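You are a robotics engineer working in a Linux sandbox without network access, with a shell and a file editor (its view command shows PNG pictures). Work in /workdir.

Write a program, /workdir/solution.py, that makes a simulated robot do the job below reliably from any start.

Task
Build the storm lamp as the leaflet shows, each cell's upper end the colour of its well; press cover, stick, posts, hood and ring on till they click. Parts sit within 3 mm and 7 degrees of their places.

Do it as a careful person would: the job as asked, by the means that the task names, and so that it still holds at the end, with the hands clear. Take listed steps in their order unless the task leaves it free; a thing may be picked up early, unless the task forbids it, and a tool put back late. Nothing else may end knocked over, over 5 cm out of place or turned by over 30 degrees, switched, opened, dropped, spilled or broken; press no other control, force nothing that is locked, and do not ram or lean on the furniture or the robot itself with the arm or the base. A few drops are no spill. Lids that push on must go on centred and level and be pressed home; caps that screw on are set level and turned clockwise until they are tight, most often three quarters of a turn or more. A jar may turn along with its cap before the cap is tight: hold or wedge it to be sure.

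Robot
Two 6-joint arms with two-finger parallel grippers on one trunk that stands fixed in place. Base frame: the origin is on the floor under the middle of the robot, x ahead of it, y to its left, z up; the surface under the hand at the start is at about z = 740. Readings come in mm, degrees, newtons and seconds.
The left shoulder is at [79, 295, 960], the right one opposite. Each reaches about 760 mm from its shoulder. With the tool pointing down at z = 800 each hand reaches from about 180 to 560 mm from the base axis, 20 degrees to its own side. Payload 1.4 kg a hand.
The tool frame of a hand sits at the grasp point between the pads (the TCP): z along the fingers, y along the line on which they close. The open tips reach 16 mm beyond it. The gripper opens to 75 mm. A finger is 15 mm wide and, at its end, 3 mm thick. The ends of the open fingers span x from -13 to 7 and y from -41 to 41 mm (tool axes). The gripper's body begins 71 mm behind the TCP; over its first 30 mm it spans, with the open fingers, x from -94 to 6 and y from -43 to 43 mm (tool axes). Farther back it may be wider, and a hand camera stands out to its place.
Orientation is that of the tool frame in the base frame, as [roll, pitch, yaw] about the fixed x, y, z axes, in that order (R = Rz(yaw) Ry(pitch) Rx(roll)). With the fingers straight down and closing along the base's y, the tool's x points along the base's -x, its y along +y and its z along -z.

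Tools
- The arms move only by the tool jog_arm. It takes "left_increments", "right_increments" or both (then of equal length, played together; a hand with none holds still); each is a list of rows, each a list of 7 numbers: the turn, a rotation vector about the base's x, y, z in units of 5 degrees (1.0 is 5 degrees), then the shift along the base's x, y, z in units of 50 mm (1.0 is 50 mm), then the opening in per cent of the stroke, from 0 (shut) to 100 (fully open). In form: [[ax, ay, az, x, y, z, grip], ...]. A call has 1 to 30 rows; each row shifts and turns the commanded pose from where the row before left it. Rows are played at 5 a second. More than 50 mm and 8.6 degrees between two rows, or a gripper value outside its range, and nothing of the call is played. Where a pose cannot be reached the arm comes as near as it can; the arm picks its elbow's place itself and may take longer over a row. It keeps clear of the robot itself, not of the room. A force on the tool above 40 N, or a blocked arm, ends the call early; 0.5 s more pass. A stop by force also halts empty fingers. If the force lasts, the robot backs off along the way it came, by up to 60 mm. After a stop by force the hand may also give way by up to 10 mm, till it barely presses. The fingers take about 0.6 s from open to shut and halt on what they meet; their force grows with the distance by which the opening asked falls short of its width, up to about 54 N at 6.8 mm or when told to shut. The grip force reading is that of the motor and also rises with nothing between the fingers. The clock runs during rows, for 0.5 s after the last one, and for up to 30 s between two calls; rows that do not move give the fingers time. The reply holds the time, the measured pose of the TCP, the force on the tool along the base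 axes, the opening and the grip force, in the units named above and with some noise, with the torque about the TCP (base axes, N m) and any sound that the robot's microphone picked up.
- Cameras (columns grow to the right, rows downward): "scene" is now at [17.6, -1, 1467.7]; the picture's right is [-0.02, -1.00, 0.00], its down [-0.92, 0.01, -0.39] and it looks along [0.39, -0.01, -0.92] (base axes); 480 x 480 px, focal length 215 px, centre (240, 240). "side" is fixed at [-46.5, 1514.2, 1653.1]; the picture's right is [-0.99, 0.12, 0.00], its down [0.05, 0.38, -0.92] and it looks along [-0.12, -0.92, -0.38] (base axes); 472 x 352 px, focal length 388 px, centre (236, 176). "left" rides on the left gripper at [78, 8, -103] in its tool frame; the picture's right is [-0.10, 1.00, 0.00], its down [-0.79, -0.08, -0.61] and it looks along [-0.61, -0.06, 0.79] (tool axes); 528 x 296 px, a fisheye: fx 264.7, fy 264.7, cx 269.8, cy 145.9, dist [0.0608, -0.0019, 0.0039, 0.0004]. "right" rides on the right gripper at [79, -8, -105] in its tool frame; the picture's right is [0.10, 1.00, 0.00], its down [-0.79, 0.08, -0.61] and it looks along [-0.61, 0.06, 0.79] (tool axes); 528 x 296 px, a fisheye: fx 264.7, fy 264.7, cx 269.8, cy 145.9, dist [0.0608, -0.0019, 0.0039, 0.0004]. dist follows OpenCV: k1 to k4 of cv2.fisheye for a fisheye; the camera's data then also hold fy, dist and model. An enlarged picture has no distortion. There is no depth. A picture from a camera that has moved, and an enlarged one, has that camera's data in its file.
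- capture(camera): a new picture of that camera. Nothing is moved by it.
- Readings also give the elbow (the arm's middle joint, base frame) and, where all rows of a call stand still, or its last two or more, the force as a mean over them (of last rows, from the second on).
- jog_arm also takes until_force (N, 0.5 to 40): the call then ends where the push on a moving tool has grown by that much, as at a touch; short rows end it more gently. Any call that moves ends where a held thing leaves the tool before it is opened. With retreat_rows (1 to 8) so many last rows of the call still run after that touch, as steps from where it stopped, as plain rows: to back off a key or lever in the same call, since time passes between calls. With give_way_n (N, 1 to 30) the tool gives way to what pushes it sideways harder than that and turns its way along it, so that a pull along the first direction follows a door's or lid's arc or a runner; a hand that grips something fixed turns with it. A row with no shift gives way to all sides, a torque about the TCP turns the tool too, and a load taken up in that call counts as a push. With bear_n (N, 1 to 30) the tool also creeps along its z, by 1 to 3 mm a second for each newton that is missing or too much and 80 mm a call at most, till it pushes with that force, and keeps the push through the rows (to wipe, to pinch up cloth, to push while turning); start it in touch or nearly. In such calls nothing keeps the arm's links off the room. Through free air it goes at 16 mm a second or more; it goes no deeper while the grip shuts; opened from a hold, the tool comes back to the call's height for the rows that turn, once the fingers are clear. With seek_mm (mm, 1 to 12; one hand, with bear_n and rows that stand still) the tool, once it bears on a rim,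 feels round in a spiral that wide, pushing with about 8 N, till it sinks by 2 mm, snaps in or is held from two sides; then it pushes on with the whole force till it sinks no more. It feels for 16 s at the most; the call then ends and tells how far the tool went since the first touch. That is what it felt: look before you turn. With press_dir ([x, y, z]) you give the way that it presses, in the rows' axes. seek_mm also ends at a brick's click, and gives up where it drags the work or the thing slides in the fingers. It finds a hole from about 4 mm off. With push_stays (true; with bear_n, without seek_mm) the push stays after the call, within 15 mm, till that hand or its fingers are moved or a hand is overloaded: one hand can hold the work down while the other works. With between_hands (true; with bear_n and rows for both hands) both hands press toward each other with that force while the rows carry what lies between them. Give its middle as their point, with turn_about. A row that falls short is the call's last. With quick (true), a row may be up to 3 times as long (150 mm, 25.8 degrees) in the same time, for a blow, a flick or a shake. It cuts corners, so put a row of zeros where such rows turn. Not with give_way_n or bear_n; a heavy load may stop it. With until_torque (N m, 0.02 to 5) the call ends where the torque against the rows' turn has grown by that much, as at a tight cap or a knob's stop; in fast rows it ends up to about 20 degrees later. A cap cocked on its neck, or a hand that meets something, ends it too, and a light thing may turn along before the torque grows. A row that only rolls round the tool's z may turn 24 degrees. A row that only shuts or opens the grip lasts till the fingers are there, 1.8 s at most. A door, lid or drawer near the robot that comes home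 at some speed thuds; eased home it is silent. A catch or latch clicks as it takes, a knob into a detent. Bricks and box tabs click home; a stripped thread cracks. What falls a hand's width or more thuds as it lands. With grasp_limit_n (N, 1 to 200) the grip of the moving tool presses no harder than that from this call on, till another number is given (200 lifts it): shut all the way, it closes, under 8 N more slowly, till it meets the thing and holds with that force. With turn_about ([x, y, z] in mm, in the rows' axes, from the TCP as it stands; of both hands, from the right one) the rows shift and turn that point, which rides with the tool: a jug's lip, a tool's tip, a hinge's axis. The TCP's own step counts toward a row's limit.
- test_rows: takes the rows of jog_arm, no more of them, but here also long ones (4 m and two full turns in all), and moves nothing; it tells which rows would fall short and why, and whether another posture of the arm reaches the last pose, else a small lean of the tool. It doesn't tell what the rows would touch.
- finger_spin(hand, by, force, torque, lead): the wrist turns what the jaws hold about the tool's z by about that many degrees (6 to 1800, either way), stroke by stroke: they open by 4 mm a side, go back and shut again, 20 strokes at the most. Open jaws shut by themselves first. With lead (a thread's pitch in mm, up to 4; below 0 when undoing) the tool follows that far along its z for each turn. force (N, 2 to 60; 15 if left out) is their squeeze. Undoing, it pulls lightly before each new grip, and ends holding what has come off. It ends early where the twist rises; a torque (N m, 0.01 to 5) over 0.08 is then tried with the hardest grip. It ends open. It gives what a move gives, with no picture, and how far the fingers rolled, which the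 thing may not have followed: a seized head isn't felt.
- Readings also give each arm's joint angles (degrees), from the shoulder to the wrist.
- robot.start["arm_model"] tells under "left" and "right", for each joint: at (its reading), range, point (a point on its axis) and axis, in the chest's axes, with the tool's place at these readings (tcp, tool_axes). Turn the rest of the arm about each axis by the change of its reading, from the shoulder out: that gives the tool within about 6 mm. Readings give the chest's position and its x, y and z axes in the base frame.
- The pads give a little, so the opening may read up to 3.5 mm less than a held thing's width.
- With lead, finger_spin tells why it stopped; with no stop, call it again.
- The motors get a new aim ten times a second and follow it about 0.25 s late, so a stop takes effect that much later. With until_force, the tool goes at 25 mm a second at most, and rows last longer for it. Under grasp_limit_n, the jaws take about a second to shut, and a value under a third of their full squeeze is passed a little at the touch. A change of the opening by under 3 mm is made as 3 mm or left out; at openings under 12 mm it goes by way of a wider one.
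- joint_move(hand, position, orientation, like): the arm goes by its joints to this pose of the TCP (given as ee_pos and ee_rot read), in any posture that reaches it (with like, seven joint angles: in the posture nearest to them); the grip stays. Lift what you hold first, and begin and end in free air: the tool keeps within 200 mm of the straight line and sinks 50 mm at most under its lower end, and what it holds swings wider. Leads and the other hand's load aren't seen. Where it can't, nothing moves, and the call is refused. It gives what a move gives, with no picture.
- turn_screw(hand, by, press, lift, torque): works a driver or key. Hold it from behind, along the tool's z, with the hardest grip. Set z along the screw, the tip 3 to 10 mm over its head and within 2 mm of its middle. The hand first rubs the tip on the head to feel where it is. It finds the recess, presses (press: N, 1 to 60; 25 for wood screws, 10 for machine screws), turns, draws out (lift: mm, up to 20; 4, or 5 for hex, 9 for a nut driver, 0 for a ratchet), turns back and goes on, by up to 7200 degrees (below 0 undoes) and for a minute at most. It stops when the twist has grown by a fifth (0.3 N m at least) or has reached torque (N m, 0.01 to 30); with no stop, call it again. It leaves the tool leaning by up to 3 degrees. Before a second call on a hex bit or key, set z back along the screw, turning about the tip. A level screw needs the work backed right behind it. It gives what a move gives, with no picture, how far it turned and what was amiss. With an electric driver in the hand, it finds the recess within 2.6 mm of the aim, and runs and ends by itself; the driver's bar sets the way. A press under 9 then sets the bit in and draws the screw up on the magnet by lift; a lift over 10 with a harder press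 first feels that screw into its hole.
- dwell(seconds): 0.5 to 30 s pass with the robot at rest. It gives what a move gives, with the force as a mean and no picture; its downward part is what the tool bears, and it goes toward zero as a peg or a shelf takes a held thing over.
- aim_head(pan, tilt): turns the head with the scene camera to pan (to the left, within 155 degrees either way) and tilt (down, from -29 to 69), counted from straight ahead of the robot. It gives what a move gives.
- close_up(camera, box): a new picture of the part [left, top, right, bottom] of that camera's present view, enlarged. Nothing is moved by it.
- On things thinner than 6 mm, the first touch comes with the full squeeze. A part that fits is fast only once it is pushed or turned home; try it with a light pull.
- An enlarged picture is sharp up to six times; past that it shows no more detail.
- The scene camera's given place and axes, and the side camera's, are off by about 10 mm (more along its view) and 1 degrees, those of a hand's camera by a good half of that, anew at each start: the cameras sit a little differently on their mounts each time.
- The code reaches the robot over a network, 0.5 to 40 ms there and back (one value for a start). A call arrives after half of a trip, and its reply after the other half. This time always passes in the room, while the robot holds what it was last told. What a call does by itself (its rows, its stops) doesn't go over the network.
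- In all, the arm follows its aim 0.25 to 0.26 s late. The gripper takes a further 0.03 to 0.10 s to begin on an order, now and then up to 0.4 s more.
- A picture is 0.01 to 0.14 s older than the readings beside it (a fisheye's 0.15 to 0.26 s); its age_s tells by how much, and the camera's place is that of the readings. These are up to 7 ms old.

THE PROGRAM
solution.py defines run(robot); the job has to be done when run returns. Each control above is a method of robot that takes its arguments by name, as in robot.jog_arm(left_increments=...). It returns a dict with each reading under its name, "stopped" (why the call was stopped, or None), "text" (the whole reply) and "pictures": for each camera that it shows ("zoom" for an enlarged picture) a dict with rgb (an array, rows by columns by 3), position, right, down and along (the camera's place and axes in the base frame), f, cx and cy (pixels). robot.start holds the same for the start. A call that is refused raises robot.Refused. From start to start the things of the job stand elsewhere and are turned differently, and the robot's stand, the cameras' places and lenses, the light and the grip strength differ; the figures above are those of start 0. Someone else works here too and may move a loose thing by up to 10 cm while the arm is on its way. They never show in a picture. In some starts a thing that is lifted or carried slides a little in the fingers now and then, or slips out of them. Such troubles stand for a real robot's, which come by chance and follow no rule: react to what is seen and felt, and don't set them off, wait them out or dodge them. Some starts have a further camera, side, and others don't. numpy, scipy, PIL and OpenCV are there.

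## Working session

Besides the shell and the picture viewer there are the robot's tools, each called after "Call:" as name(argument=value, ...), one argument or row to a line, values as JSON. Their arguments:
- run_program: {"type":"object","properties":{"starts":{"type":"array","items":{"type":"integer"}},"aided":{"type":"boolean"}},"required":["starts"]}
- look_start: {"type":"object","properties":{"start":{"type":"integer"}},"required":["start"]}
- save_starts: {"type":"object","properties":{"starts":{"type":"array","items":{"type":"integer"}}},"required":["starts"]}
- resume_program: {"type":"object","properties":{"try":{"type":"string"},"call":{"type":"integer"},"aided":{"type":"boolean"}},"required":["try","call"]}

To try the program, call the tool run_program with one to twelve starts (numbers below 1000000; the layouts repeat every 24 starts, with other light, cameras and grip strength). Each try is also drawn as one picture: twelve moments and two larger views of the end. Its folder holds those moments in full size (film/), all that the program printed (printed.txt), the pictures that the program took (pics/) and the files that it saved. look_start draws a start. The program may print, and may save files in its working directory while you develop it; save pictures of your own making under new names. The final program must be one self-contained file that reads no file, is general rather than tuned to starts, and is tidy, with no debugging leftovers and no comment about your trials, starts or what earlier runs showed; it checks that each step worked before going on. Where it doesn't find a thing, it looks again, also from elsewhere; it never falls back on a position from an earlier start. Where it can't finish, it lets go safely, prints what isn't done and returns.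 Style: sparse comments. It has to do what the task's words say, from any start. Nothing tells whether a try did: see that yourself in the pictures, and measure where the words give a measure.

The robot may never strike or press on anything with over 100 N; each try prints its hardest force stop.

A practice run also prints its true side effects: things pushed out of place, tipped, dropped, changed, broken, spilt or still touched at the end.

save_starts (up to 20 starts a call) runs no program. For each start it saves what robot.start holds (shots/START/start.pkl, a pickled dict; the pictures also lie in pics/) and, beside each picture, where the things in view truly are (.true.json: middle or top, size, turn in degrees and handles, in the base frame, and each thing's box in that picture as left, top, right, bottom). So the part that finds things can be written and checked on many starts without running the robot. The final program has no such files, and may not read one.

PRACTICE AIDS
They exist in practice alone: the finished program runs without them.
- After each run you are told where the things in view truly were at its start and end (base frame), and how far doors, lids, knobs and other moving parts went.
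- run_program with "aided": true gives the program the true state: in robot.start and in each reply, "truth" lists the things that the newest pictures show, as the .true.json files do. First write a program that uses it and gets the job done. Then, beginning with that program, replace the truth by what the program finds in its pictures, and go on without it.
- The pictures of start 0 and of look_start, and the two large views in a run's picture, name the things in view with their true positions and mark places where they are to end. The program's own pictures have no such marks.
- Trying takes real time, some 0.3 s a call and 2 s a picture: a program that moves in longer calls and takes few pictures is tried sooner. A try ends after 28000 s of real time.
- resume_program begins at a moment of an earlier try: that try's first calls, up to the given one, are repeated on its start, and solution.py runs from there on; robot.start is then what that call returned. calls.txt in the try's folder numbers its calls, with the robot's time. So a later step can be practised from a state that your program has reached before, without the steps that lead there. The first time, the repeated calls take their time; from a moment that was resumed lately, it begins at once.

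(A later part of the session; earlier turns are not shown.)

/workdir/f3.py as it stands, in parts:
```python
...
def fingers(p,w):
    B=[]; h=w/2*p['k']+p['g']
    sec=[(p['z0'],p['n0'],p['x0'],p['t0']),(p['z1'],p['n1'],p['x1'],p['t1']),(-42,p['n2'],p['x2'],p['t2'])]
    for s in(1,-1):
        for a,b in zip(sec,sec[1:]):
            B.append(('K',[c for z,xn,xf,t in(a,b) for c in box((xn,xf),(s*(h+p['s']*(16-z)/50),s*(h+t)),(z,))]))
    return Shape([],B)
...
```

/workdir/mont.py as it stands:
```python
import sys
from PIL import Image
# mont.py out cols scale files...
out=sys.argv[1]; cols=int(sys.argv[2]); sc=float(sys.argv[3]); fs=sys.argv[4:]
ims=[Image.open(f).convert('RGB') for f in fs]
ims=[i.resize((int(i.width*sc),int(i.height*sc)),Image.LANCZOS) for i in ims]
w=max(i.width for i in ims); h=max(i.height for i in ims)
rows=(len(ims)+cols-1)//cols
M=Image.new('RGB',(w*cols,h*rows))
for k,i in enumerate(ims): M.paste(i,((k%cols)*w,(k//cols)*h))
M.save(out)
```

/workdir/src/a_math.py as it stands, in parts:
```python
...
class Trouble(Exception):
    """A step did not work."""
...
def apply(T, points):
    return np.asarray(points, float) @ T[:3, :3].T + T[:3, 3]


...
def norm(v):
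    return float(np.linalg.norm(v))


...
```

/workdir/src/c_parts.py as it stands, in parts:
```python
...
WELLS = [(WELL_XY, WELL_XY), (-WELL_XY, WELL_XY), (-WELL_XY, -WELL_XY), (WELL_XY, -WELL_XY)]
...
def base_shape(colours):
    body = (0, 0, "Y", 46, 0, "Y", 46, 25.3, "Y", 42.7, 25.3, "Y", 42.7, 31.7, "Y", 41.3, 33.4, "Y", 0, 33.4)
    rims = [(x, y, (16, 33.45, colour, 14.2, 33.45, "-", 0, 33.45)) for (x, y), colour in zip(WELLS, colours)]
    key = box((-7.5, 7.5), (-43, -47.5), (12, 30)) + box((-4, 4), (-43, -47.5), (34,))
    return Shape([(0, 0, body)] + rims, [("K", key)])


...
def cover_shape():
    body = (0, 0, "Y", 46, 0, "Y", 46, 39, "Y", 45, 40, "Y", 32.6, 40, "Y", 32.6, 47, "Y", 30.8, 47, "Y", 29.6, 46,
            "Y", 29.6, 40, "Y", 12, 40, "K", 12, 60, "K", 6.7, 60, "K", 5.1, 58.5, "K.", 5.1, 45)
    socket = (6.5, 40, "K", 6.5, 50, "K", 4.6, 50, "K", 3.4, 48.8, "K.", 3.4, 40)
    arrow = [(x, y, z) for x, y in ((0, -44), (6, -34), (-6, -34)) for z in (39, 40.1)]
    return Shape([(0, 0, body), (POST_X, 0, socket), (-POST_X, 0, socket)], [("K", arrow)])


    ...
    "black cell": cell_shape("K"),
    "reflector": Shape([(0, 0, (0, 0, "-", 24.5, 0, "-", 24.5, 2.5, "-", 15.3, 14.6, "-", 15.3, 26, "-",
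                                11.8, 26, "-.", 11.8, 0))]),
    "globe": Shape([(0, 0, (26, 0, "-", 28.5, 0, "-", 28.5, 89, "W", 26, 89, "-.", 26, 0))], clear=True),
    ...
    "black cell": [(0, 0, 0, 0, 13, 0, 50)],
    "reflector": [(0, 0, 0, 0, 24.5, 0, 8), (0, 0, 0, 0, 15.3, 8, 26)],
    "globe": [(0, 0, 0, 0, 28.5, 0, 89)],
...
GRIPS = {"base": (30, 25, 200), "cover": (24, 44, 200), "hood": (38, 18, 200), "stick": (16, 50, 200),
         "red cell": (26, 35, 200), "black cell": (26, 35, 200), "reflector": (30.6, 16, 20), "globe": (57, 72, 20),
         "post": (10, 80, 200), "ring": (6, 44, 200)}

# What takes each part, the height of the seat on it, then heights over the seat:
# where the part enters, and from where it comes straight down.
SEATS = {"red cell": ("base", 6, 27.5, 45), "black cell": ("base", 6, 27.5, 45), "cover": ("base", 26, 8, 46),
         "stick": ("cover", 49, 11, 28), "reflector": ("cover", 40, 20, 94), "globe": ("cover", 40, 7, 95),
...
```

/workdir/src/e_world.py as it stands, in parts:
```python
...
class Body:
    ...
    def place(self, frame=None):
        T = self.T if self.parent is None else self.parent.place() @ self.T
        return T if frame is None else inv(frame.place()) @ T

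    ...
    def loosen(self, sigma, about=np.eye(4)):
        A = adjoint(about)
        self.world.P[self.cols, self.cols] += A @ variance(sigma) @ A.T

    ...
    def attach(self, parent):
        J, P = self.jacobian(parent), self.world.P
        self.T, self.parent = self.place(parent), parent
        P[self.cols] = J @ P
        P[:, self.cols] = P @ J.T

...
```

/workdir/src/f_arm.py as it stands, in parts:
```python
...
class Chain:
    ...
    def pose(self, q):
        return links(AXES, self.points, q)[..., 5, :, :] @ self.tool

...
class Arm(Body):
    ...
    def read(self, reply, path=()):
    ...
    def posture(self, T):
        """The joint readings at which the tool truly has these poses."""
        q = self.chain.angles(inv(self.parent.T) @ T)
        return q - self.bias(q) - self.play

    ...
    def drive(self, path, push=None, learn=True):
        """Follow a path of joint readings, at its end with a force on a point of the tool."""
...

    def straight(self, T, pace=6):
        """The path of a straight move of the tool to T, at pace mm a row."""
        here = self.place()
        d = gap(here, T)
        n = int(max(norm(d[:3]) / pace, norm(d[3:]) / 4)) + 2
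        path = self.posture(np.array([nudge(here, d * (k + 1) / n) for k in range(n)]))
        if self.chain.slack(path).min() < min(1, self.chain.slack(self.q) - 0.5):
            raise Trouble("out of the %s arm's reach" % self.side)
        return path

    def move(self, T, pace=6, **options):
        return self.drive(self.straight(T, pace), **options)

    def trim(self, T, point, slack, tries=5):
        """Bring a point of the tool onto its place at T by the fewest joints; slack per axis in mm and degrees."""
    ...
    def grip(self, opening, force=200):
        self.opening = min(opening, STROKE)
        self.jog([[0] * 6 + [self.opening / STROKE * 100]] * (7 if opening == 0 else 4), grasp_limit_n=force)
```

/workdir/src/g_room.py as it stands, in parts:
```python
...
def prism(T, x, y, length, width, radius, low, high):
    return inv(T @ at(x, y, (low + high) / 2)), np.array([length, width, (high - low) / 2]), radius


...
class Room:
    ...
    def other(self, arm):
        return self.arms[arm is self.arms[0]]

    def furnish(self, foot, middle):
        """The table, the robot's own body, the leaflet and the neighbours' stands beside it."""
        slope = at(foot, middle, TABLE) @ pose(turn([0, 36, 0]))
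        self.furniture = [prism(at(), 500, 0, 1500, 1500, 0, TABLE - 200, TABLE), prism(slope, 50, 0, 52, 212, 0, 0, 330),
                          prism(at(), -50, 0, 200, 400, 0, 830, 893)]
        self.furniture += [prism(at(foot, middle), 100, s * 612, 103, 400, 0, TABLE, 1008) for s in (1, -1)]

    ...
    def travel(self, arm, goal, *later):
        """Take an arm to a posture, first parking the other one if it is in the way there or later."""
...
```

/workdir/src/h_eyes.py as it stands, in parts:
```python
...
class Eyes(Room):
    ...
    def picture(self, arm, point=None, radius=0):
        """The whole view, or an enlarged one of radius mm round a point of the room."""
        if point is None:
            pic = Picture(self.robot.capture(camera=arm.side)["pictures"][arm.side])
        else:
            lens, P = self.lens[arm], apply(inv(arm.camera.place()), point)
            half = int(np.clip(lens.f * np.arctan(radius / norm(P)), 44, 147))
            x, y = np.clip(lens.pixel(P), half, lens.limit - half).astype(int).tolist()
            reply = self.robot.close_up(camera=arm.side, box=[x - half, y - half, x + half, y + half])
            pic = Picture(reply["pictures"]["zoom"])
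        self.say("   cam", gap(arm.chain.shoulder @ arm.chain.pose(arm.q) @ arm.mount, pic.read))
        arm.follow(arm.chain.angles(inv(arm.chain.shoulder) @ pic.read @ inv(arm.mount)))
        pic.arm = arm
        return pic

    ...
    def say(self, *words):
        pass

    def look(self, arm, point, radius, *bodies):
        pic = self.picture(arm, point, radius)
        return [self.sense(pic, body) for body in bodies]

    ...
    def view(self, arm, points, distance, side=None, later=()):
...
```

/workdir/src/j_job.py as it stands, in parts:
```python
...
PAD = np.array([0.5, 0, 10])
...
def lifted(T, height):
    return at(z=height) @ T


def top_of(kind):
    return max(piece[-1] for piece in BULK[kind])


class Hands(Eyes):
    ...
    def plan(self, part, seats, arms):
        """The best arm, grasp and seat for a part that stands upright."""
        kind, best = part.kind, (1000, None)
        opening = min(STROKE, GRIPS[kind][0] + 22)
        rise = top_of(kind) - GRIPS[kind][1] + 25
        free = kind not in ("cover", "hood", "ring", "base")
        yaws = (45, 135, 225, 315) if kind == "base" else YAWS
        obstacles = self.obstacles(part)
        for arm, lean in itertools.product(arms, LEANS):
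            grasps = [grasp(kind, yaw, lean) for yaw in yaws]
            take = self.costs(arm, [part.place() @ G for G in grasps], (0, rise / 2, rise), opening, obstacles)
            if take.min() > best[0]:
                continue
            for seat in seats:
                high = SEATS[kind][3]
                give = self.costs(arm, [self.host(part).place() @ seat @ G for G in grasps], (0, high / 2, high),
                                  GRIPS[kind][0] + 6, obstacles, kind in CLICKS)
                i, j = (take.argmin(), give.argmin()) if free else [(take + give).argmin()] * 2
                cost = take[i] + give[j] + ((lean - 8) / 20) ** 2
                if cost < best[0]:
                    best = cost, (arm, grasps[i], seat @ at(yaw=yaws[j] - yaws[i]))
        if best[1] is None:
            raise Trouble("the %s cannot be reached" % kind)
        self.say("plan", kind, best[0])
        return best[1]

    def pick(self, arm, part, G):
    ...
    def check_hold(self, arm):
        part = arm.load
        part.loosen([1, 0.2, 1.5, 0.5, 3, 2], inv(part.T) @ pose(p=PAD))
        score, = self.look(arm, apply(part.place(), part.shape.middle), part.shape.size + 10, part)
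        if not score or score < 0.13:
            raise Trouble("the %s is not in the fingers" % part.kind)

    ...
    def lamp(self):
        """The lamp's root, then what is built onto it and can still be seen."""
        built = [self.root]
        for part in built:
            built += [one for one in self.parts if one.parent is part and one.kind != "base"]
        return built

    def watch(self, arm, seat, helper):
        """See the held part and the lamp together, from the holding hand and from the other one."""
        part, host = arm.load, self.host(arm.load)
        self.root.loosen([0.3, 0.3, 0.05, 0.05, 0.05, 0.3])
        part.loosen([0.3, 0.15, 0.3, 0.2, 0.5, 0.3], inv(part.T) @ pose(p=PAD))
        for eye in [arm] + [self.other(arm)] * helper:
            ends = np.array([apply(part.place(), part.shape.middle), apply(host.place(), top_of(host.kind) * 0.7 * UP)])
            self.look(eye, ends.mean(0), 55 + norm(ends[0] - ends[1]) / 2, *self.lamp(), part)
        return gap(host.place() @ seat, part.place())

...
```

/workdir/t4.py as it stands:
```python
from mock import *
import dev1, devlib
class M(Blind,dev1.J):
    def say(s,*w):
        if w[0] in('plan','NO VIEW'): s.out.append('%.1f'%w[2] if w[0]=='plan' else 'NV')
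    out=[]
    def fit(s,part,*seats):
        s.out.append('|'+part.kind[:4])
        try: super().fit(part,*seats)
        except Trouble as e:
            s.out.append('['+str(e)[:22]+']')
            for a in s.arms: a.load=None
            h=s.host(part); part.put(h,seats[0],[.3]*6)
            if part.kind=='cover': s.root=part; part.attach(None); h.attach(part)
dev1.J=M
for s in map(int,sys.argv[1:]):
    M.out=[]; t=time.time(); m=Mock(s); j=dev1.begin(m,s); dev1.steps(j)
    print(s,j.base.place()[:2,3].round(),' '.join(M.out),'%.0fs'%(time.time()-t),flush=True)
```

View /workdir/pics/a.png

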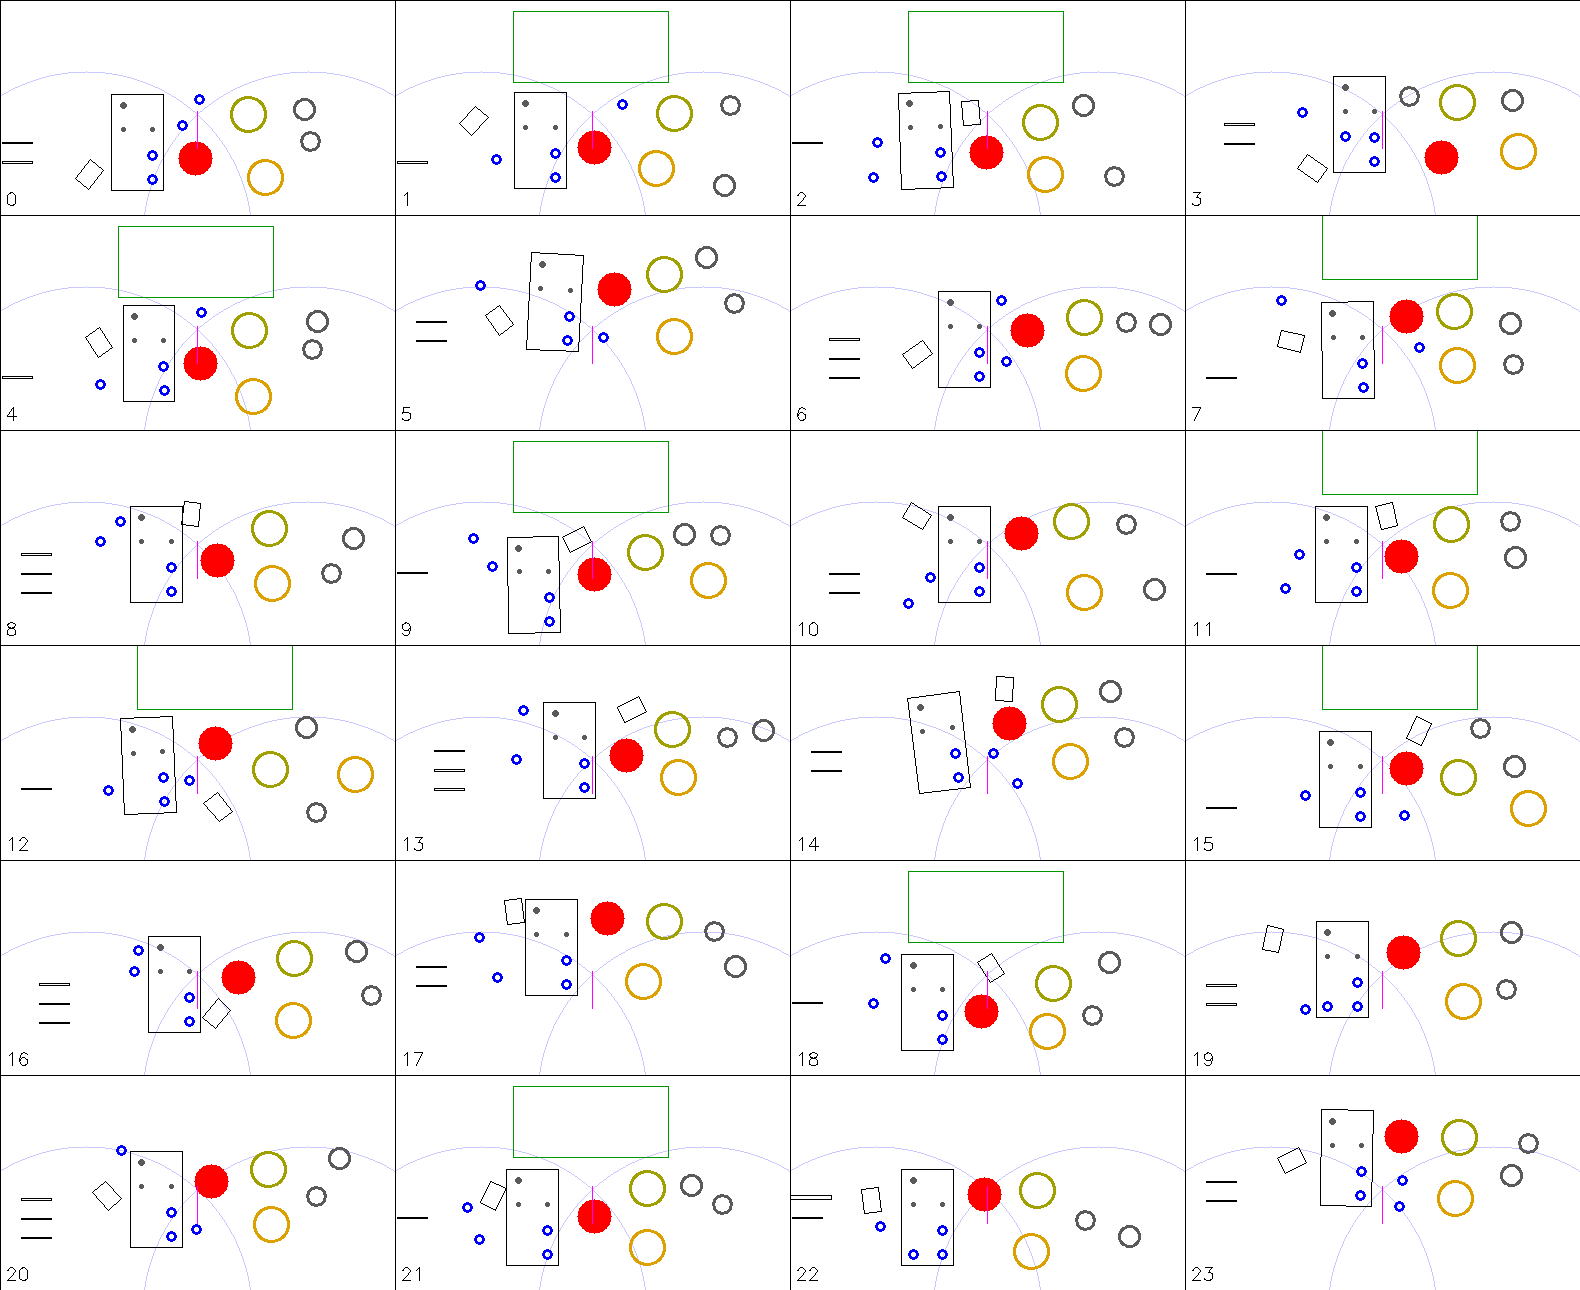

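```bash
cd /workdir; python - <<'E'
import re
def sub(f,a,b):
    s=open(f).read(); assert s.count(a)==1,(f,a,s.count(a)); open(f,'w').write(s.replace(a,b))
c='src/c_parts.py'
sub(c,'''46, 25.3, "Y", 42.7, 25.3, "Y", 42.7, 31.7, "Y", 41.3, 33.4, "Y", 0, 33.4)''','''46, 25.6, "Y", 42.8, 25.6, "Y", 42.8, 32.1, "Y", 41.4, 33.7, "Y", 0, 33.7)''')
sub(c,'''(16, 33.45, colour, 14.2, 33.45, "-", 0, 33.45)''','''(16, 33.75, colour, 13.6, 33.75, "-", 0, 33.75)''')
sub(c,'''"Y", 12, 40, "K", 12, 60, "K", 6.7, 60''','''"Y", 11.9, 40, "K", 11.9, 60, "K", 6.6, 60''')
sub(c,'''(6.5, 40, "K", 6.5, 50, "K", 4.6, 50,''','''(6.4, 40, "K", 6.4, 50, "K", 4.5, 50,''')
sub(c,'''24.5, 0, "-", 24.5, 2.5, "-", 15.3, 14.6, "-", 15.3, 26, "-",
                                11.8, 26, "-.", 11.8, 0))''','''24.5, 0, "-", 25.4, 3, "-", 15.9, 14, "-", 15.9, 26, "-",
                                12.5, 26, "-.", 12.5, 0))''')
sub(c,'''(0, 0, 0, 0, 24.5, 0, 8), (0, 0, 0, 0, 15.3, 8, 26)''','''(0, 0, 0, 0, 25, 0, 8), (0, 0, 0, 0, 16, 8, 26)''')
sub(c,'"reflector": (30.6, 16, 20)','"reflector": (31.5, 16, 20)')
sub(c,'"cover": ("base", 26, 8, 46)','"cover": ("base", 25.7, 8, 46)')
sub('src/g_room.py','''prism(at(), -50, 0, 200, 400, 0, 830, 893)]
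        self.furniture +=''','''prism(at(), -50, 0, 200, 400, 0, 830, 893), prism(at(), 10, 0, 0, 0, 45, 893, 1500)]
        self.furniture +=''')
s=open('src/j_job.py').read()
i=s.index('    def watch(self'); 
s=s[:i]+'''    def watch(self, arm):
        """See the held part and the lamp together, from both hands; how far the part is from its seat."""
        part, host = arm.load, self.host(arm.load)
        self.root.loosen([0.3, 0.3, 0.05, 0.05, 0.05, 0.3])
        part.loosen([0.3, 0.15, 0.3, 0.2, 0.5, 0.3], inv(part.T) @ pose(p=PAD))
        for eye in [arm] + self.helpers:
            ends = np.array([apply(part.place(), part.shape.middle), apply(host.place(), top_of(host.kind) * 0.7 * UP)])
            self.look(eye, ends.mean(0), 55 + norm(ends[0] - ends[1]) / 2, *self.lamp(), part)
        off = gap(host.place() @ part.seat, part.place())
        self.say("  off", off, arm.force)
        return off

    def aim(self, arm, height, x=0, y=0):
        """The tool's pose that holds its part this high over the seat."""
        part = arm.load
        return self.host(part).place() @ part.seat @ at(x, y, height) @ inv(part.T)

    def line_up(self, arm, height, rough=1, aside=(0, 0)):
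        part = arm.load
        slack = rough * np.array([0.6, 0.6, 1.6, 0.9, 0.9, 0.8 if part.kind in KEYED else 3])
        for _ in range(4):
            self.watch(arm)
            if arm.trim(self.aim(arm, height, *aside), part.T[:3, 3], slack) == 0 or rough > 1:
                break

    def touched(self, arm):
        """Look again after a contact that may have shifted the lamp, or the part in the fingers."""
        self.root.loosen([0.7, 0.7, 0, 0, 0, 0.7])
        arm.load.loosen([0.5, 0.1, 1, 0.3, 1, 0.3], inv(arm.load.T) @ pose(p=PAD))
        return self.watch(arm)

    def sink(self, arm, height):
        """Lower the part to a height, and work it to and fro where it sticks."""
        part = arm.load
        arm.move(self.aim(arm, height - 1), 2, learn=False)
        if self.touched(arm)[2] < height + 1.5:
            return True
        self.say("stuck at", height)
        turns = np.radians(np.arange(0, 721, 60))
        path = [self.aim(arm, height - 1, r * np.cos(a), r * np.sin(a)) for a, r in zip(turns, 1.5 * np.sin(turns / 4))]
        arm.drive(arm.posture(np.array(path)), push=(-3 * UP, part.T[:3, 3]))
        arm.relax()
        return self.touched(arm)[2] < height + 1.5

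    def press(self, arm):
        """Press the held part down, harder and harder, till it clicks home."""
        part = arm.load
        for force in range(6, 37, 6):
            here = arm.posture(lifted(arm.place(), -1))
            text = arm.drive([here] * 3, push=(-force * UP, part.T[:3, 3]))
            self.say("press", force, gap(self.host(part).place() @ part.seat, part.place()), arm.force, text)
            part.clicked |= "snap" in text
            if "snap" in text or gap(self.host(part).place() @ part.seat, part.place())[2] < -4:
                break
        arm.relax()
        return self.touched(arm)[2] < 1.5

    def put_in(self, arm):
        part, kind, host = arm.load, arm.load.kind, self.host(arm.load)
        mouth, rest, high = SEATS[kind][2:]
        self.travel(arm, arm.posture(self.aim(arm, high)), arm.posture(self.aim(arm, 0)))
        self.check_hold(arm)
        marks = [apply(host.place() @ part.seat, [0, 0, z]) for z in (mouth, mouth + 20, mouth + 40)]
        marks += [apply(host.place(), [x, y, top_of(host.kind) * 0.7]) for x, y in WELLS * np.array(1.7)]
        across = part.place()[:3, 3] - arm.camera.place()[:3, 3]
        self.helpers = [self.other(arm)] * self.view(self.other(arm), marks, 200, across, [arm.posture(self.aim(arm, 0))])
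        self.root.loosen([1, 1, 0, 0, 0, 1])
        self.line_up(arm, high, 2)
        if high - mouth > 60:
            arm.move(self.aim(arm, mouth + 32), 4)
            self.line_up(arm, mouth + 32, 1.5)
        for aside in (0, 0), (0, 0), (1, 0), (-1, 0), (0, 1), (0, -1):
            arm.move(self.aim(arm, mouth + 4), 4)
            self.line_up(arm, mouth + 4, aside=aside)
            if all(self.sink(arm, h) for h in np.linspace(max(rest, mouth - 7), rest, int((mouth - rest) / 9) + 1)):
                break
        else:
            raise Trouble("the %s does not go in" % kind)
        part.clicked = False
        if kind in CLICKS:
            self.press(arm) or self.press(arm)
        arm.load = None
        part.attach(host)
        part.loosen([0.5, 0.5, 1, 1, 1, 1])
        arm.grip(GRIPS[kind][0] + 10)
        arm.move(lifted(arm.place(), top_of(kind) - GRIPS[kind][1] + 20), 4)
        self.root.loosen([1, 1, 0, 0, 0, 1])
        for eye in [arm] + self.helpers:
            self.look(eye, part.place()[:3, 3], 80, *self.lamp())
        self.say("left at", gap(part.seat, part.T), part.clicked)
        if kind == "cover":
            self.root = part
            part.attach(None)
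            host.attach(part)

    def fit(self, part, *seats):
        arm, G, part.seat = self.plan(part, seats, self.arms)
        self.pick(arm, part, G)
        self.put_in(arm)
'''
s=s.replace('high = SEATS[kind][3]','high = SEATS[kind][4]')
open('src/j_job.py','w').write(s)
s=open(c).read(); i=s.index('# What takes each part')
s=s[:i]+'''# What takes each part and the height of its seat on that. Then heights over the seat: where
# the part enters, where it comes to rest unpressed, and from where it comes straight down.
SEATS = {"red cell": ("base", 6, 27.7, 0, 45), "black cell": ("base", 6, 27.7, 0, 45), "cover": ("base", 25.7, 8, 5, 46),
         "stick": ("cover", 49, 11, 7.5, 28), "reflector": ("cover", 40, 20, 0, 94), "globe": ("cover", 40, 7, 0, 95),
         "post": ("cover", 41, 9, 6, 28), "hood": ("cover", 131, 8, 5, 24), "ring": ("hood", 20, 12, 8, 28)}
CLICKS = ("cover", "stick", "post", "hood", "ring")
KEYED = ("base", "cover", "hood", "ring")
'''
open(c,'w').write(s)
sub('src/f_arm.py','''    def straight(self''','''    def relax(self):
        self.drive([self.q] * 2, learn=False)

    def straight(self''')
E
grep -n "in \[\|press\|end \[\|left at\|=====" runs/023_start2/log.txt | tail -32 | cut -c1-170
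```

```text
210:153 ===== s2 t=21
288:201 in [ 0.8 -0.2 23.3  0.1  0.2  0.5] [ 0.5 -1.6 -1.3]
289:203 press 3 [ 0.1 -1.   0.9  0.1  0.3  0.3] [-0.8  1.1  0.3] 
299:206 end [-1.2 -0.3  0.7  0.1  1.7  0.7] [ 0.6 -1.4 -1.3]
310:210 left at [-1.4 -0.3 -1.1 -0.1  1.5  0.8]
313:210 ===== s3 t=30
403:253 in [ 0.6 -0.2 22.4 -0.7  0.   0.3] [-2.4  2.6 -1.2]
404:255 press 3 [ 0.2 -0.4 -0.4 -0.2  0.1  0.3] [-0.9  1.2  1.6] 
417:258 end [ 0.2  0.4 -1.4  0.2  0.2  0.2] [-0.7  1.3 -1.2]
430:262 left at [-0.2  0.5 -0.7  0.6  0.8  0.2]
433:262 ===== s4 t=42
469:290 in [ 0.  -1.   2.9 -0.1  0.   0.6] [ 0.6 -0.3 -0.9]
470:291 press 6 [ 1.2  0.7  0.6  0.1 -0.1  0.6] [-1.6 -1.6  1.2] 
471:292 press 12 [ 1.1  0.6 -0.7  0.1 -0.1  0.6] [-1.4 -1.3  7.7] 
472:293 press 18 [ 1.3  0.6 -1.3  0.1 -0.1  0.6] [-1.8 -1.3 13.1] 
473:294 press 24 [ 1.1  0.4 -2.7  0.  -0.   0.6] [-0.5 -0.3 18.8] heard: snap
480:297 end [-0.1 -0.  -1.2 -0.1  0.1  0.7] [-2.3 -2.2 -0. ]
487:301 left at [-0.2  0.1 -0.9 -0.1  0.1  0.6]
490:301 ===== s5 t=51
544:338 in [-0.2 -0.   7.8  0.3 -1.4  0.7] [ 1.1 -1.3  1.7]
545:339 press 6 [ 0.5  0.1  8.1  0.3 -1.5  0.7] [ 1.  -1.2  4.6] 
546:340 press 12 [-0.3 -0.   5.9  0.2 -1.3  0.7] [-0.  -0.2  7.6] 
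547:341 press 18 [-0.1  0.1  4.1  0.2 -1.4  0.7] [ 0.6 -0.3 12.8] 
548:342 press 24 [-0.5  0.  -0.2  0.2 -1.2  0.7] [ 0.6 -0.4 18.2] heard: snap
555:345 end [ 0.1 -0.  -0.6  0.2 -1.7  0.8] [-0.1  0.   0.1]
562:349 left at [ 0.1 -0.1 -0.4  0.2 -1.7  0.8]
565:349 ===== s6 t=61
635:410 in [ 1.1 -1.6 -1.3 -0.1 -0.5  0.1] [2.1 3.  0.5]
636:411 press 3 [ 1.  -1.5 -2.1 -0.1 -0.5  0.1] [0.  0.6 1.2] 
644:414 end [ 1.  -1.5 -1.6 -0.2 -0.9  0.1] [-1.2 -1.2 -0.4]
653:418 left at [  0.9   0.6 -19.5  -1.3  -0.9   0. ]
656:418 ===== s7 t=71
```

```bash
cd /workdir; python - <<'E'
s=open('src/j_job.py').read()
a='''            here = arm.posture(lifted(arm.place(), -1))
            text = arm.drive([here] * 3, push=(-force * UP, part.T[:3, 3]))
            self.say("press", force, gap(self.host(part).place() @ part.seat, part.place()), arm.force, text)
            part.clicked |= "snap" in text
            if "snap" in text or gap(self.host(part).place() @ part.seat, part.place())[2] < -4:
'''
b='''            here = arm.posture(self.aim(arm, self.off(part)[2] - 1))
            text = arm.drive([here] * 3, push=(-force * UP, part.T[:3, 3]))
            self.say("press", force, self.off(part), arm.force, text)
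            part.clicked |= "snap" in text
            if "snap" in text or self.off(part)[2] < -5:
'''
assert a in s; s=s.replace(a,b)
a='''        off = gap(host.place() @ part.seat, part.place())
        self.say("  off", off, arm.force)
        return off
'''
b='''        self.say("  off", self.off(part), arm.force)
        return self.off(part)

    def off(self, part):
        return gap(self.host(part).place() @ part.seat, part.place())
'''
assert a in s; s=s.replace(a,b)
open('src/j_job.py','w').write(s)
s=open('src/h_eyes.py').read()
s=s.replace('''        self.say("   cam", gap(arm.chain.shoulder @ arm.chain.pose(arm.q) @ arm.mount, pic.read))\n''','')
open('src/h_eyes.py','w').write(s)
E
timeout 500 python t4.py 2 | cut -c1-300
```

```text
2 [290.   2.] |blac 0.8 |blac 0.0 |red  2.5 |red  0.9 |cove 1.9 |stic 1.4 |refl 1.1 |glob 3.3 |post 0.5 |post 1.2 |hood 0.2 19s
```

Call:
run_program(
  starts=[0,2,9],
  aided=true,
)

```text
start 0: the program ran to its end; ended at 994 s after 644 calls; force stops 0; side effects: none; picture: runs/024_start0/film.png
truly, at the start (base frame, mm): lamp base middle [274.0, 5.0, 757.0], turned 101.0 degrees; lamp cell middle [433.0, -7.0, 765.0], turned -90.0 degrees; lamp cell middle [361.0, 38.0, 765.0], turned 112.0 degrees; lamp cell middle [215.0, 120.0, 770.0], turned 90.0 degrees; lamp cell middle [280.0, 120.0, 770.0], turned 90.0 degrees; reflector middle [318.0, -307.0, 753.0], turned 77.0 degrees; clear globe middle [406.0, -291.0, 784.0], turned -83.0 degrees; cell cover middle [221.0, -185.0, 770.0], turned -137.0 degrees; light stick middle [415.0, 200.0, 781.0], turned -90.0 degrees; guard post middle [350.0, 200.0, 798.0], turned -90.0 degrees; guard post middle [350.0, 120.0, 798.0], turned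 -90.0 degrees; lamp hood middle [391.0, -139.0, 756.0], turned -43.0 degrees; carrying ring middle [230.0, 290.0, 748.0], turned 51.0 degrees; lamp parts board middle [315.0, 160.0, 749.0], turned -90.0 degrees; cross divider middle [314.0, 485.0, 782.0], turned -90.0 degrees; cross divider middle [262.0, 485.0, 782.0], turned -90.0 degrees
truly, at the end (base frame, mm): lamp base middle [274.0, 7.0, 757.0], turned 101.0 degrees; lamp cell middle [252.0, 21.0, 771.0], turned -170.0 degrees; lamp cell middle [295.0, -9.0, 771.0], turned 112.0 degrees; lamp cell middle [259.0, -16.0, 771.0], turned 84.0 degrees; lamp cell middle [288.0, 28.0, 771.0], turned 85.0 degrees; reflector middle [274.0, 7.0, 819.0], turned 131.0 degrees; clear globe middle [273.0, 6.0, 851.0], turned -49.0 degrees; cell cover middle [274.0, 6.0, 796.0], turned 101.0 degrees; light stick middle [274.0, 6.0, 850.0], turned -63.0 degrees; guard post middle [266.0, 45.0, 856.0], turned -154.0 degrees; guard post middle [281.0, -32.0, 856.0], turned -139.0 degrees; lamp hood middle [274.0, 6.0, 912.0], turned -79.0 degrees; carrying ring middle [230.0, 290.0, 748.0], turned 51.0 degrees; lamp parts board middle [315.0, 160.0, 749.0], turned -90.0 degrees; storm lamp leaflet middle [574.0, 2.0, 873.0], turned -90.0 degrees; cross divider middle [210.0, 485.0, 782.0], turned -90.0 degrees

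start 2: the program crashed; ended at 591 s after 398 calls; force stops 0; side effects: none; picture: runs/024_start2/film.png
truly, at the start (base frame, mm): lamp base middle [290.0, 1.0, 757.0], turned 1.0 degrees; lamp cell middle [222.0, 307.0, 765.0], turned -135.0 degrees; lamp cell middle [317.0, 296.0, 765.0], turned 71.0 degrees; lamp cell middle [223.0, 123.0, 770.0], turned 92.0 degrees; lamp cell middle [288.0, 125.0, 770.0], turned 92.0 degrees; reflector middle [224.0, -344.0, 753.0], turned 79.0 degrees; clear globe middle [416.0, -261.0, 784.0], turned -140.0 degrees; cell cover middle [230.0, -157.0, 770.0], turned -114.0 degrees; light stick middle [421.0, 209.0, 781.0], turned -88.0 degrees; guard post middle [356.0, 207.0, 798.0], turned -88.0 degrees; guard post middle [358.0, 127.0, 798.0], turned -88.0 degrees; lamp hood middle [371.0, -145.0, 756.0], turned 11.0 degrees; carrying ring middle [396.0, 43.0, 748.0], turned -86.0 degrees; lamp parts board middle [322.0, 166.0, 749.0], turned -88.0 degrees; storm lamp leaflet middle [574.0, 2.0, 873.0], turned -90.0 degrees; cross divider middle [314.0, 485.0, 782.0], turned -90.0 degrees
truly, at the end (base frame, mm): lamp base middle [289.0, -1.0, 757.0], turned 1.0 degrees; lamp cell middle [308.0, 18.0, 771.0], turned -135.0 degrees; lamp cell middle [271.0, -19.0, 771.0], turned -59.0 degrees; lamp cell middle [271.0, 18.0, 771.0], turned 89.0 degrees; lamp cell middle [308.0, -18.0, 771.0], turned 76.0 degrees; reflector middle [290.0, 0.0, 819.0], turned 91.0 degrees; clear globe middle [356.0, -265.0, 784.0], turned -140.0 degrees; cell cover middle [289.0, 0.0, 796.0], turned 1.0 degrees; light stick middle [289.0, 0.0, 850.0], turned -59.0 degrees; guard post middle [356.0, 207.0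, 798.0], turned -88.0 degrees; guard post middle [358.0, 127.0, 798.0], turned -88.0 degrees; lamp hood middle [371.0, -145.0, 756.0], turned 11.0 degrees; carrying ring middle [396.0, 43.0, 748.0], turned -86.0 degrees; lamp parts board middle [322.0, 166.0, 749.0], turned -88.0 degrees; skimming bowl leaflet middle [576.0, -435.0, 873.0], turned 90.0 degrees; storm lamp leaflet middle [574.0, 2.0, 873.0], turned -90.0 degrees
Traceback (most recent call last):
  File "solution.py", line 4, in run
    s=which(robot); steps(begin(robot,s),0,10)
                    ~~~~~^^^^^^^^^^^^^^^^^^^^^
  File "/workdir/dev1.py", line 24, in steps
    j.mark('s%d'%i); j.fit(p,*seats); j.versus(p,j.root)
                     ~~~~~^^^^^^^^^^
  File "/tmp/_lamp_1000.py", line 1396, in fit
    self.pick(arm, part, G)
    ~~~~~~~~~^^^^^^^^^^^^^^
  File "/tmp/_lamp_1000.py", line 1259, in pick
    raise Trouble("the %s is not where it was" % kind)
lib.Trouble: the globe is not where it was

start 9: the program crashed; ended at 41 s after 27 calls; force stops 0; side effects: none; picture: runs/024_start9/film.png
truly, at the start (base frame, mm): lamp base middle [310.0, -8.0, 757.0], turned -96.0 degrees; lamp cell middle [333.0, 270.0, 765.0], turned -30.0 degrees; lamp cell middle [408.0, 319.0, 765.0], turned 157.0 degrees; lamp cell middle [184.0, 115.0, 770.0], turned 91.0 degrees; lamp cell middle [249.0, 116.0, 770.0], turned 91.0 degrees; reflector middle [416.0, -347.0, 753.0], turned 59.0 degrees; clear globe middle [420.0, -250.0, 784.0], turned -90.0 degrees; cell cover middle [295.0, -316.0, 770.0], turned 129.0 degrees; light stick middle [382.0, 199.0, 781.0], turned -89.0 degrees; guard post middle [318.0, 197.0, 798.0], turned -89.0 degrees; guard post middle [319.0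, 117.0, 798.0], turned -89.0 degrees; lamp hood middle [369.0, -144.0, 756.0], turned -33.0 degrees; carrying ring middle [405.0, 41.0, 748.0], turned 29.0 degrees; lamp parts board middle [283.0, 157.0, 749.0], turned -89.0 degrees; storm lamp leaflet middle [574.0, 2.0, 873.0], turned -90.0 degrees; cross divider middle [314.0, 485.0, 782.0], turned -90.0 degrees
truly, at the end (base frame, mm): lamp base middle [310.0, -8.0, 757.0], turned -96.0 degrees; lamp cell middle [333.0, 270.0, 765.0], turned -30.0 degrees; lamp cell middle [408.0, 319.0, 765.0], turned 157.0 degrees; lamp cell middle [184.0, 115.0, 770.0], turned 91.0 degrees; lamp cell middle [249.0, 116.0, 770.0], turned 91.0 degrees; reflector middle [416.0, -347.0, 753.0], turned 59.0 degrees; clear globe middle [420.0, -250.0, 784.0], turned -90.0 degrees; cell cover middle [295.0, -316.0, 770.0], turned 129.0 degrees; light stick middle [382.0, 199.0, 781.0], turned -89.0 degrees; guard post middle [318.0, 197.0, 798.0], turned -89.0 degrees; guard post middle [319.0, 117.0, 798.0], turned -89.0 degrees; lamp hood middle [369.0, -144.0, 756.0], turned -33.0 degrees; carrying ring middle [405.0, 41.0, 748.0], turned 29.0 degrees; lamp parts board middle [283.0, 157.0, 749.0], turned -89.0 degrees; short mould wall middle [370.0, 485.0, 771.0], turned -90.0 degrees; short mould wall middle [428.0, 485.0, 771.0], turned -90.0 degrees
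Traceback (most recent call last):
  File "solution.py", line 4, in run
    s=which(robot); steps(begin(robot,s),0,10)
                    ~~~~~^^^^^^^^^^^^^^^^^^^^^
  File "/workdir/dev1.py", line 24, in steps
    j.mark('s%d'%i); j.fit(p,*seats); j.versus(p,j.root)
                     ~~~~~^^^^^^^^^^
  File "/tmp/_lamp_1000.py", line 1396, in fit
    self.pick(arm, part, G)
    ~~~~~~~~~^^^^^^^^^^^^^^
  File "/tmp/_lamp_1000.py", line 1259, in pick
    raise Trouble("the %s is not where it was" % kind)
lib.Trouble: the black cell is not where it was
```

View /workdir/runs/024_start0/film.png

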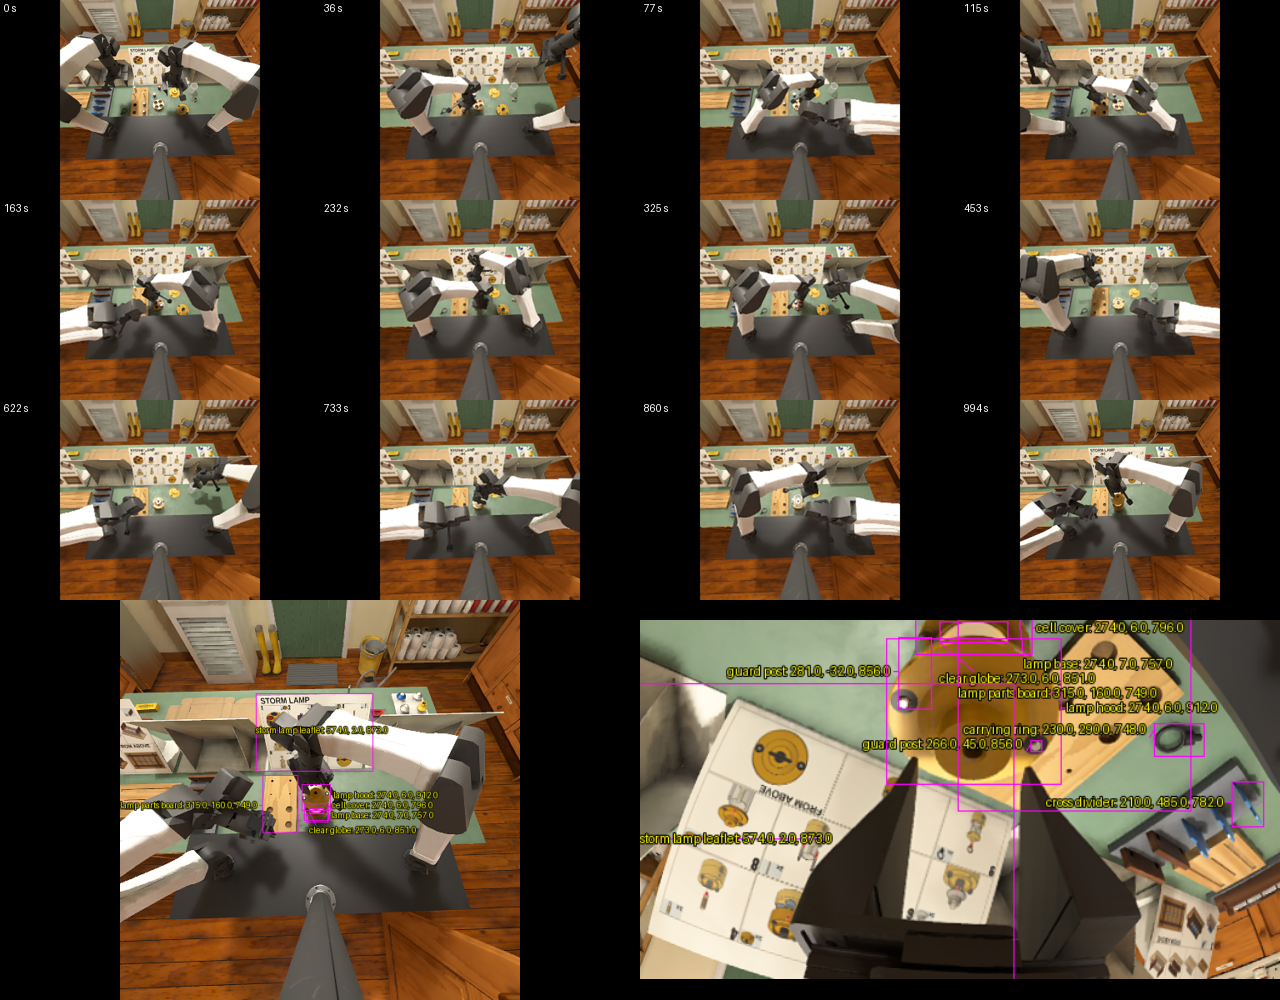

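```bash
cd /workdir; grep -v "score\|  off\|^[0-9]* view" runs/024_start0/log.txt | cut -c1-150 | tail -62; tail -12 runs/024_start9/log.txt | cut -c1-150
```

```text
233 ===== s4 t=42
233 plan cover 5.78
244 width 22.90
284 stuck at 5.00
289 press 6 [-0.2 -0.1  1.   0.   0.   0.1] [ 0.2 -0.6  3. ] 
290 press 12 [-0.7  0.1  0.3  0.1  0.2  0.1] [ 0.5 -0.7  9.4] 
291 press 18 [-0.6  0.1 -0.4  0.1  0.2  0.1] [ 1.3 -1.4 15.2] 
292 press 24 [-0.7  0.1 -1.8  0.1  0.1  0.1] [-1.9  2.4 20.1] heard: snap
299 left at [ 0.2 -0.1  1.2 -0.3 -0.2  0.1] True
299 TRUE cover [273.   5. 766.] 101.00 est-true [ 0.3 -0.2  1. ]
299 TRUE cover [273.   5. 766.] 101.00 est-true [ 0.3 -0.2  1. ]
299 ===== s5 t=57
299 plan stick 0.60
309 width 14.80
344 press 6 [-0.7 -0.1  7.6 -0.2  0.2  0.2] [ 1.1 -2.1  4. ] 
345 press 12 [-0.8  0.2  6.  -0.1  0.2  0.3] [ 0.7 -0.4  8.2] 
346 press 18 [-1.4  0.1  3.1 -0.1  0.4  0.2] [-0.6  1.  13.7] 
347 press 24 [-2.2 -0.2 -2.5 -0.1  0.6  0.2] [ 0.1  0.2 19.3] heard: snap
354 left at [-0.  -0.  -0.9 -0.1  0.1  0.3] True
354 TRUE stick [274.   5. 815.] -63.00 est-true [-1.  -0.7 -0.1]
354 TRUE cover [274.   5. 766.] 101.00 est-true [-0.8 -0.8  0.7]
354 ===== s6 t=65
354 plan reflector 0.36
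364 width 30.40
405 left at [ 0.3 -0.3 -0.   0.  -0.  -0. ] False
405 TRUE reflector [274.   5. 806.] 131.00 est-true [-1.5  0.6  0.7]
405 TRUE cover [274.   5. 766.] 101.00 est-true [-1.4  0.2  0.7]
405 ===== s7 t=75
405 plan globe 4.01
417 width 56.40
458 stuck at 0.00
472 stuck at 0.00
480 left at [-0.5 -0.7 -1.2 -0.2  0.2 -0.2] False
480 TRUE globe [273.    6.  806.5] -49.00 est-true [-1.4 -0.4 -0.7]
480 TRUE cover [274.   6. 766.] 101.00 est-true [-1.3 -0.4  1. ]
480 ===== s8 t=104
480 plan post 1.10
489 width 8.30
521 press 6 [ 0.2 -1.2  0.9 -0.4 -0.   0.1] [ 1.2 -1.5  1.9] 
522 press 12 [ 0.1 -1.  -1.  -0.3  0.   0.1] [ 1.5 -0.9 10.5] heard: snap
529 left at [ 0.1  0.  -0.5  0.  -0.2  0.1] True
529 TRUE post [266.  45. 807.] -154.00 est-true [-0.5 -0.8  0.5]
529 TRUE cover [274.   6. 766.] 101.00 est-true [-0.9 -0.6  1.1]
529 ===== s9 t=118
529 plan post 0.48
539 width 8.60
571 press 6 [-0.  -1.8  2.8 -0.2  0.   0.1] [ 0.5 -0.7  2.1] 
572 press 12 [-0.  -1.3 -0.9 -0.3  0.   0.1] [ 1.9 -2.9  9.7] heard: snap
579 left at [-0.  -0.2 -0.1 -0.  -0.1 -0. ] True
579 TRUE post [281. -32. 807.] -139.00 est-true [-0.3 -1.5  1.1]
579 TRUE cover [274.   6. 766.] 101.00 est-true [-0.5 -0.9  1.2]
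579 ===== s10 t=135
579 plan hood 0.38
591 width 36.90
634 press 6 [ 0.  -0.6  4.2 -0.  -0.   0.1] [ 0.1 -0.6  1.6] 
635 press 12 [ 0.4 -0.8 -0.4 -0.3 -0.4  0. ] [-0.5 -0.6  8. ] 
636 press 18 [ 0.4 -1.1 -1.5 -0.4 -0.4  0.1] [ 1.3  1.4 17.5] 
637 press 24 [ 1.4 -2.1 -4.6 -0.4 -0.5  0.1] [ 1.8  0.8 22.4] heard: snap
644 left at [-0.1  0.4 -1.  -0.1 -0.1  0.2] True
644 TRUE hood [274.   6. 896.] -79.00 est-true [-0.1  1.1  1.2]
644 TRUE cover [274.   6. 766.] 101.00 est-true [0.2 1.3 1.2]
644 ===== s11 t=148
5 view 97 1.25
    9 l hand score 0.43 n 179 sur 6 [-7.6  1.5 13.9  0.1 -0.3 -0.1]
    10 l base score 0.40 n 987 sur 0 [-2.3  2.3 -0.2  0.5  0.5 -2. ]
12 view 120 1.31
    16 r hand score 0.47 n 194 sur 5 [-0.3  1.4 10.1  0.2 -0.3  0.4]
    17 r base score 0.50 n 779 sur 1 [ 5.5  4.   0.8 -0.4 -1.1  0.9]
17 ===== s0 t=3
17 plan black cell 2.87
    20 r black cell score 0.18 n 279 sur 2 [-1.9  0.6 -1.9  0.   0.9 -0.3]
    24 r black cell score 0.14 n 259 sur 14 [ 0.4 -2.6 -8.4  1.6  1.1  0.1]
    27 r black cell score 0.06 n 294 sur 0 [ 0.5 -0.3 -0.6 -0.   0.1  0. ]
```

```bash
cd /workdir; ls runs/024_start9/ov; python mont.py pics/a.png 3 0.8 runs/024_start9/ov/0020.jpg runs/024_start9/ov/0024.jpg runs/024_start9/ov/0027.jpg runs/024_start0/ov/0284.jpg runs/024_start0/ov/0457.jpg runs/024_start0/ov/0458.jpg; grep -n "^ *\(27[6-9]\|28[0-8]\|45[3-9]\|46[0-4]\) " runs/024_start0/log.txt | cut -c1-140
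```

```text
0009.jpg
0010.jpg
0016.jpg
0017.jpg
0020.jpg
0024.jpg
0027.jpg
383:    277 l base score 0.51 n 92 sur 1 [-0.1  0.4  0.9  0.3  0.1 -0. ]
384:    277 l cover score 0.42 n 1127 sur 0 [ 0.2  0.   0.4 -0.  -0.   0. ]
385:    278 r base score 0.11 n 277 sur 2 [ 0.4 -0.2  0.1  0.5 -0.4  0. ]
386:    278 r cover score 0.30 n 825 sur 0 [-0.1  0.1  0.4  0.1  0.1 -0.1]
387:278   off [-1.1 -0.6 10.8 -0.1 -0.1  0.1] [ 0.8 -1.1 -0.9]
388:    283 l base score 0.53 n 96 sur 1 [-0.4 -0.1  1.   0.2  0.2  0.7]
389:    283 l cover score 0.42 n 1127 sur 0 [ 0.2  0.   0.2 -0.  -0.1  0. ]
390:    284 r base score 0.10 n 253 sur 1 [ 0.7 -0.2  0.1  0.1 -0.3  0. ]
391:    284 r cover score 0.30 n 839 sur 0 [-0.1  0.4  0.4  0.1  0.  -0. ]
392:284   off [-1.8 -1.   8.9 -0.  -0.1 -0.5] [ 2.6 -5.1  1.3]
393:284 stuck at 5.00
394:    287 l base score 0.51 n 58 sur 2 [ 0.3  1.2  0.8 -0.1 -0.2 -0.4]
395:    287 l cover score 0.41 n 1184 sur 0 [ 0.1 -0.   0.  -0.1 -0.1 -0. ]
396:    288 r base score 0.11 n 189 sur 1 [ 0.2 -0.   0.2  0.5 -0.  -0. ]
397:    288 r cover score 0.29 n 872 sur 1 [-0.2 -0.5 -0.2 -0.   0.   0.1]
398:288   off [-0.2 -0.1  2.4  0.1 -0.1  0.1] [-0.2  0.7 -0.6]
593:    457 r cover score 0.18 n 261 sur 2 [ 1.   0.4 -1.5 -0.1  0.3 -0.1]
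594:    457 r reflector score 0.09 n 164 sur 0 [ 0.1 -0.2 -0.2  0.3  0.1  0. ]
595:    457 r stick score 0.07 n 263 sur 1 [ 0.6 -0.2  0.2 -0.2  0.3  0.1]
596:    457 r globe score 0.45 n 351 sur 2 [ 1.3 -1.3  1.2 -0.2 -0.  -0. ]
597:    458 l cover score 0.31 n 770 sur 1 [-1.  -1.4 -1.3  0.  -0.  -0.2]
598:    458 l reflector score 0.17 n 193 sur 0 [ 0.1 -0.  -0.   0.3 -0.1 -0. ]
599:    458 l stick score 0.09 n 227 sur 0 [-0.3 -0.4  0.2  0.1  0.   0. ]
600:    458 l globe score 0.47 n 275 sur 7 [-1.2  0.6  1.   0.3  0.   0. ]
601:458   off [-3.9  2.2  6.2  0.6  0.5  0.3] [ 0.3 -1.8  3. ]
602:458 stuck at 0.00
603:    461 r cover score 0.18 n 258 sur 1 [ 1.1 -1.1 -0.5 -0.1  0.1 -0.3]
604:    461 r reflector score 0.10 n 163 sur 1 [ 0.1 -0.3 -0.1  0.3 -0.1 -0. ]
605:    461 r stick score 0.07 n 263 sur 1 [ 0.6 -0.1  0.2 -0.1  0.2  0.1]
606:    461 r globe score 0.45 n 350 sur 1 [ 1.3 -1.4  1.  -0.3 -0.1 -0. ]
607:    462 l cover score 0.31 n 769 sur 1 [-0.9 -0.8 -1.1  0.  -0.  -0.1]
608:    462 l reflector score 0.16 n 191 sur 1 [ 0.2 -0.2 -0.   0.1 -0.1  0. ]
609:    462 l stick score 0.12 n 251 sur 4275 [  8.3 -15.9  -2.1   1.7  -1.8  -0. ]
610:    462 l globe score 0.47 n 275 sur 6 [-1.8  0.5  0.7  0.3 -0.   0.1]
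611:462   off [-3.8  2.3  6.1  0.3  0.6 -0.2] [-0.1 -1.4  0.4]
612:    464 r cover score 0.17 n 250 sur 2 [ 1.   0.4 -0.4 -0.   0.2 -0. ]
613:    464 r reflector score 0.10 n 152 sur 1 [ 0.2 -0.2  0.2  0.2 -0.1 -0. ]
614:    464 r stick score 0.08 n 240 sur 1 [ 0.5 -0.2  0.5 -0.3  0.2  0. ]
615:    464 r globe score 0.45 n 342 sur 2 [ 1.2 -1.2  1.2 -0.1  0.  -0. ]
```

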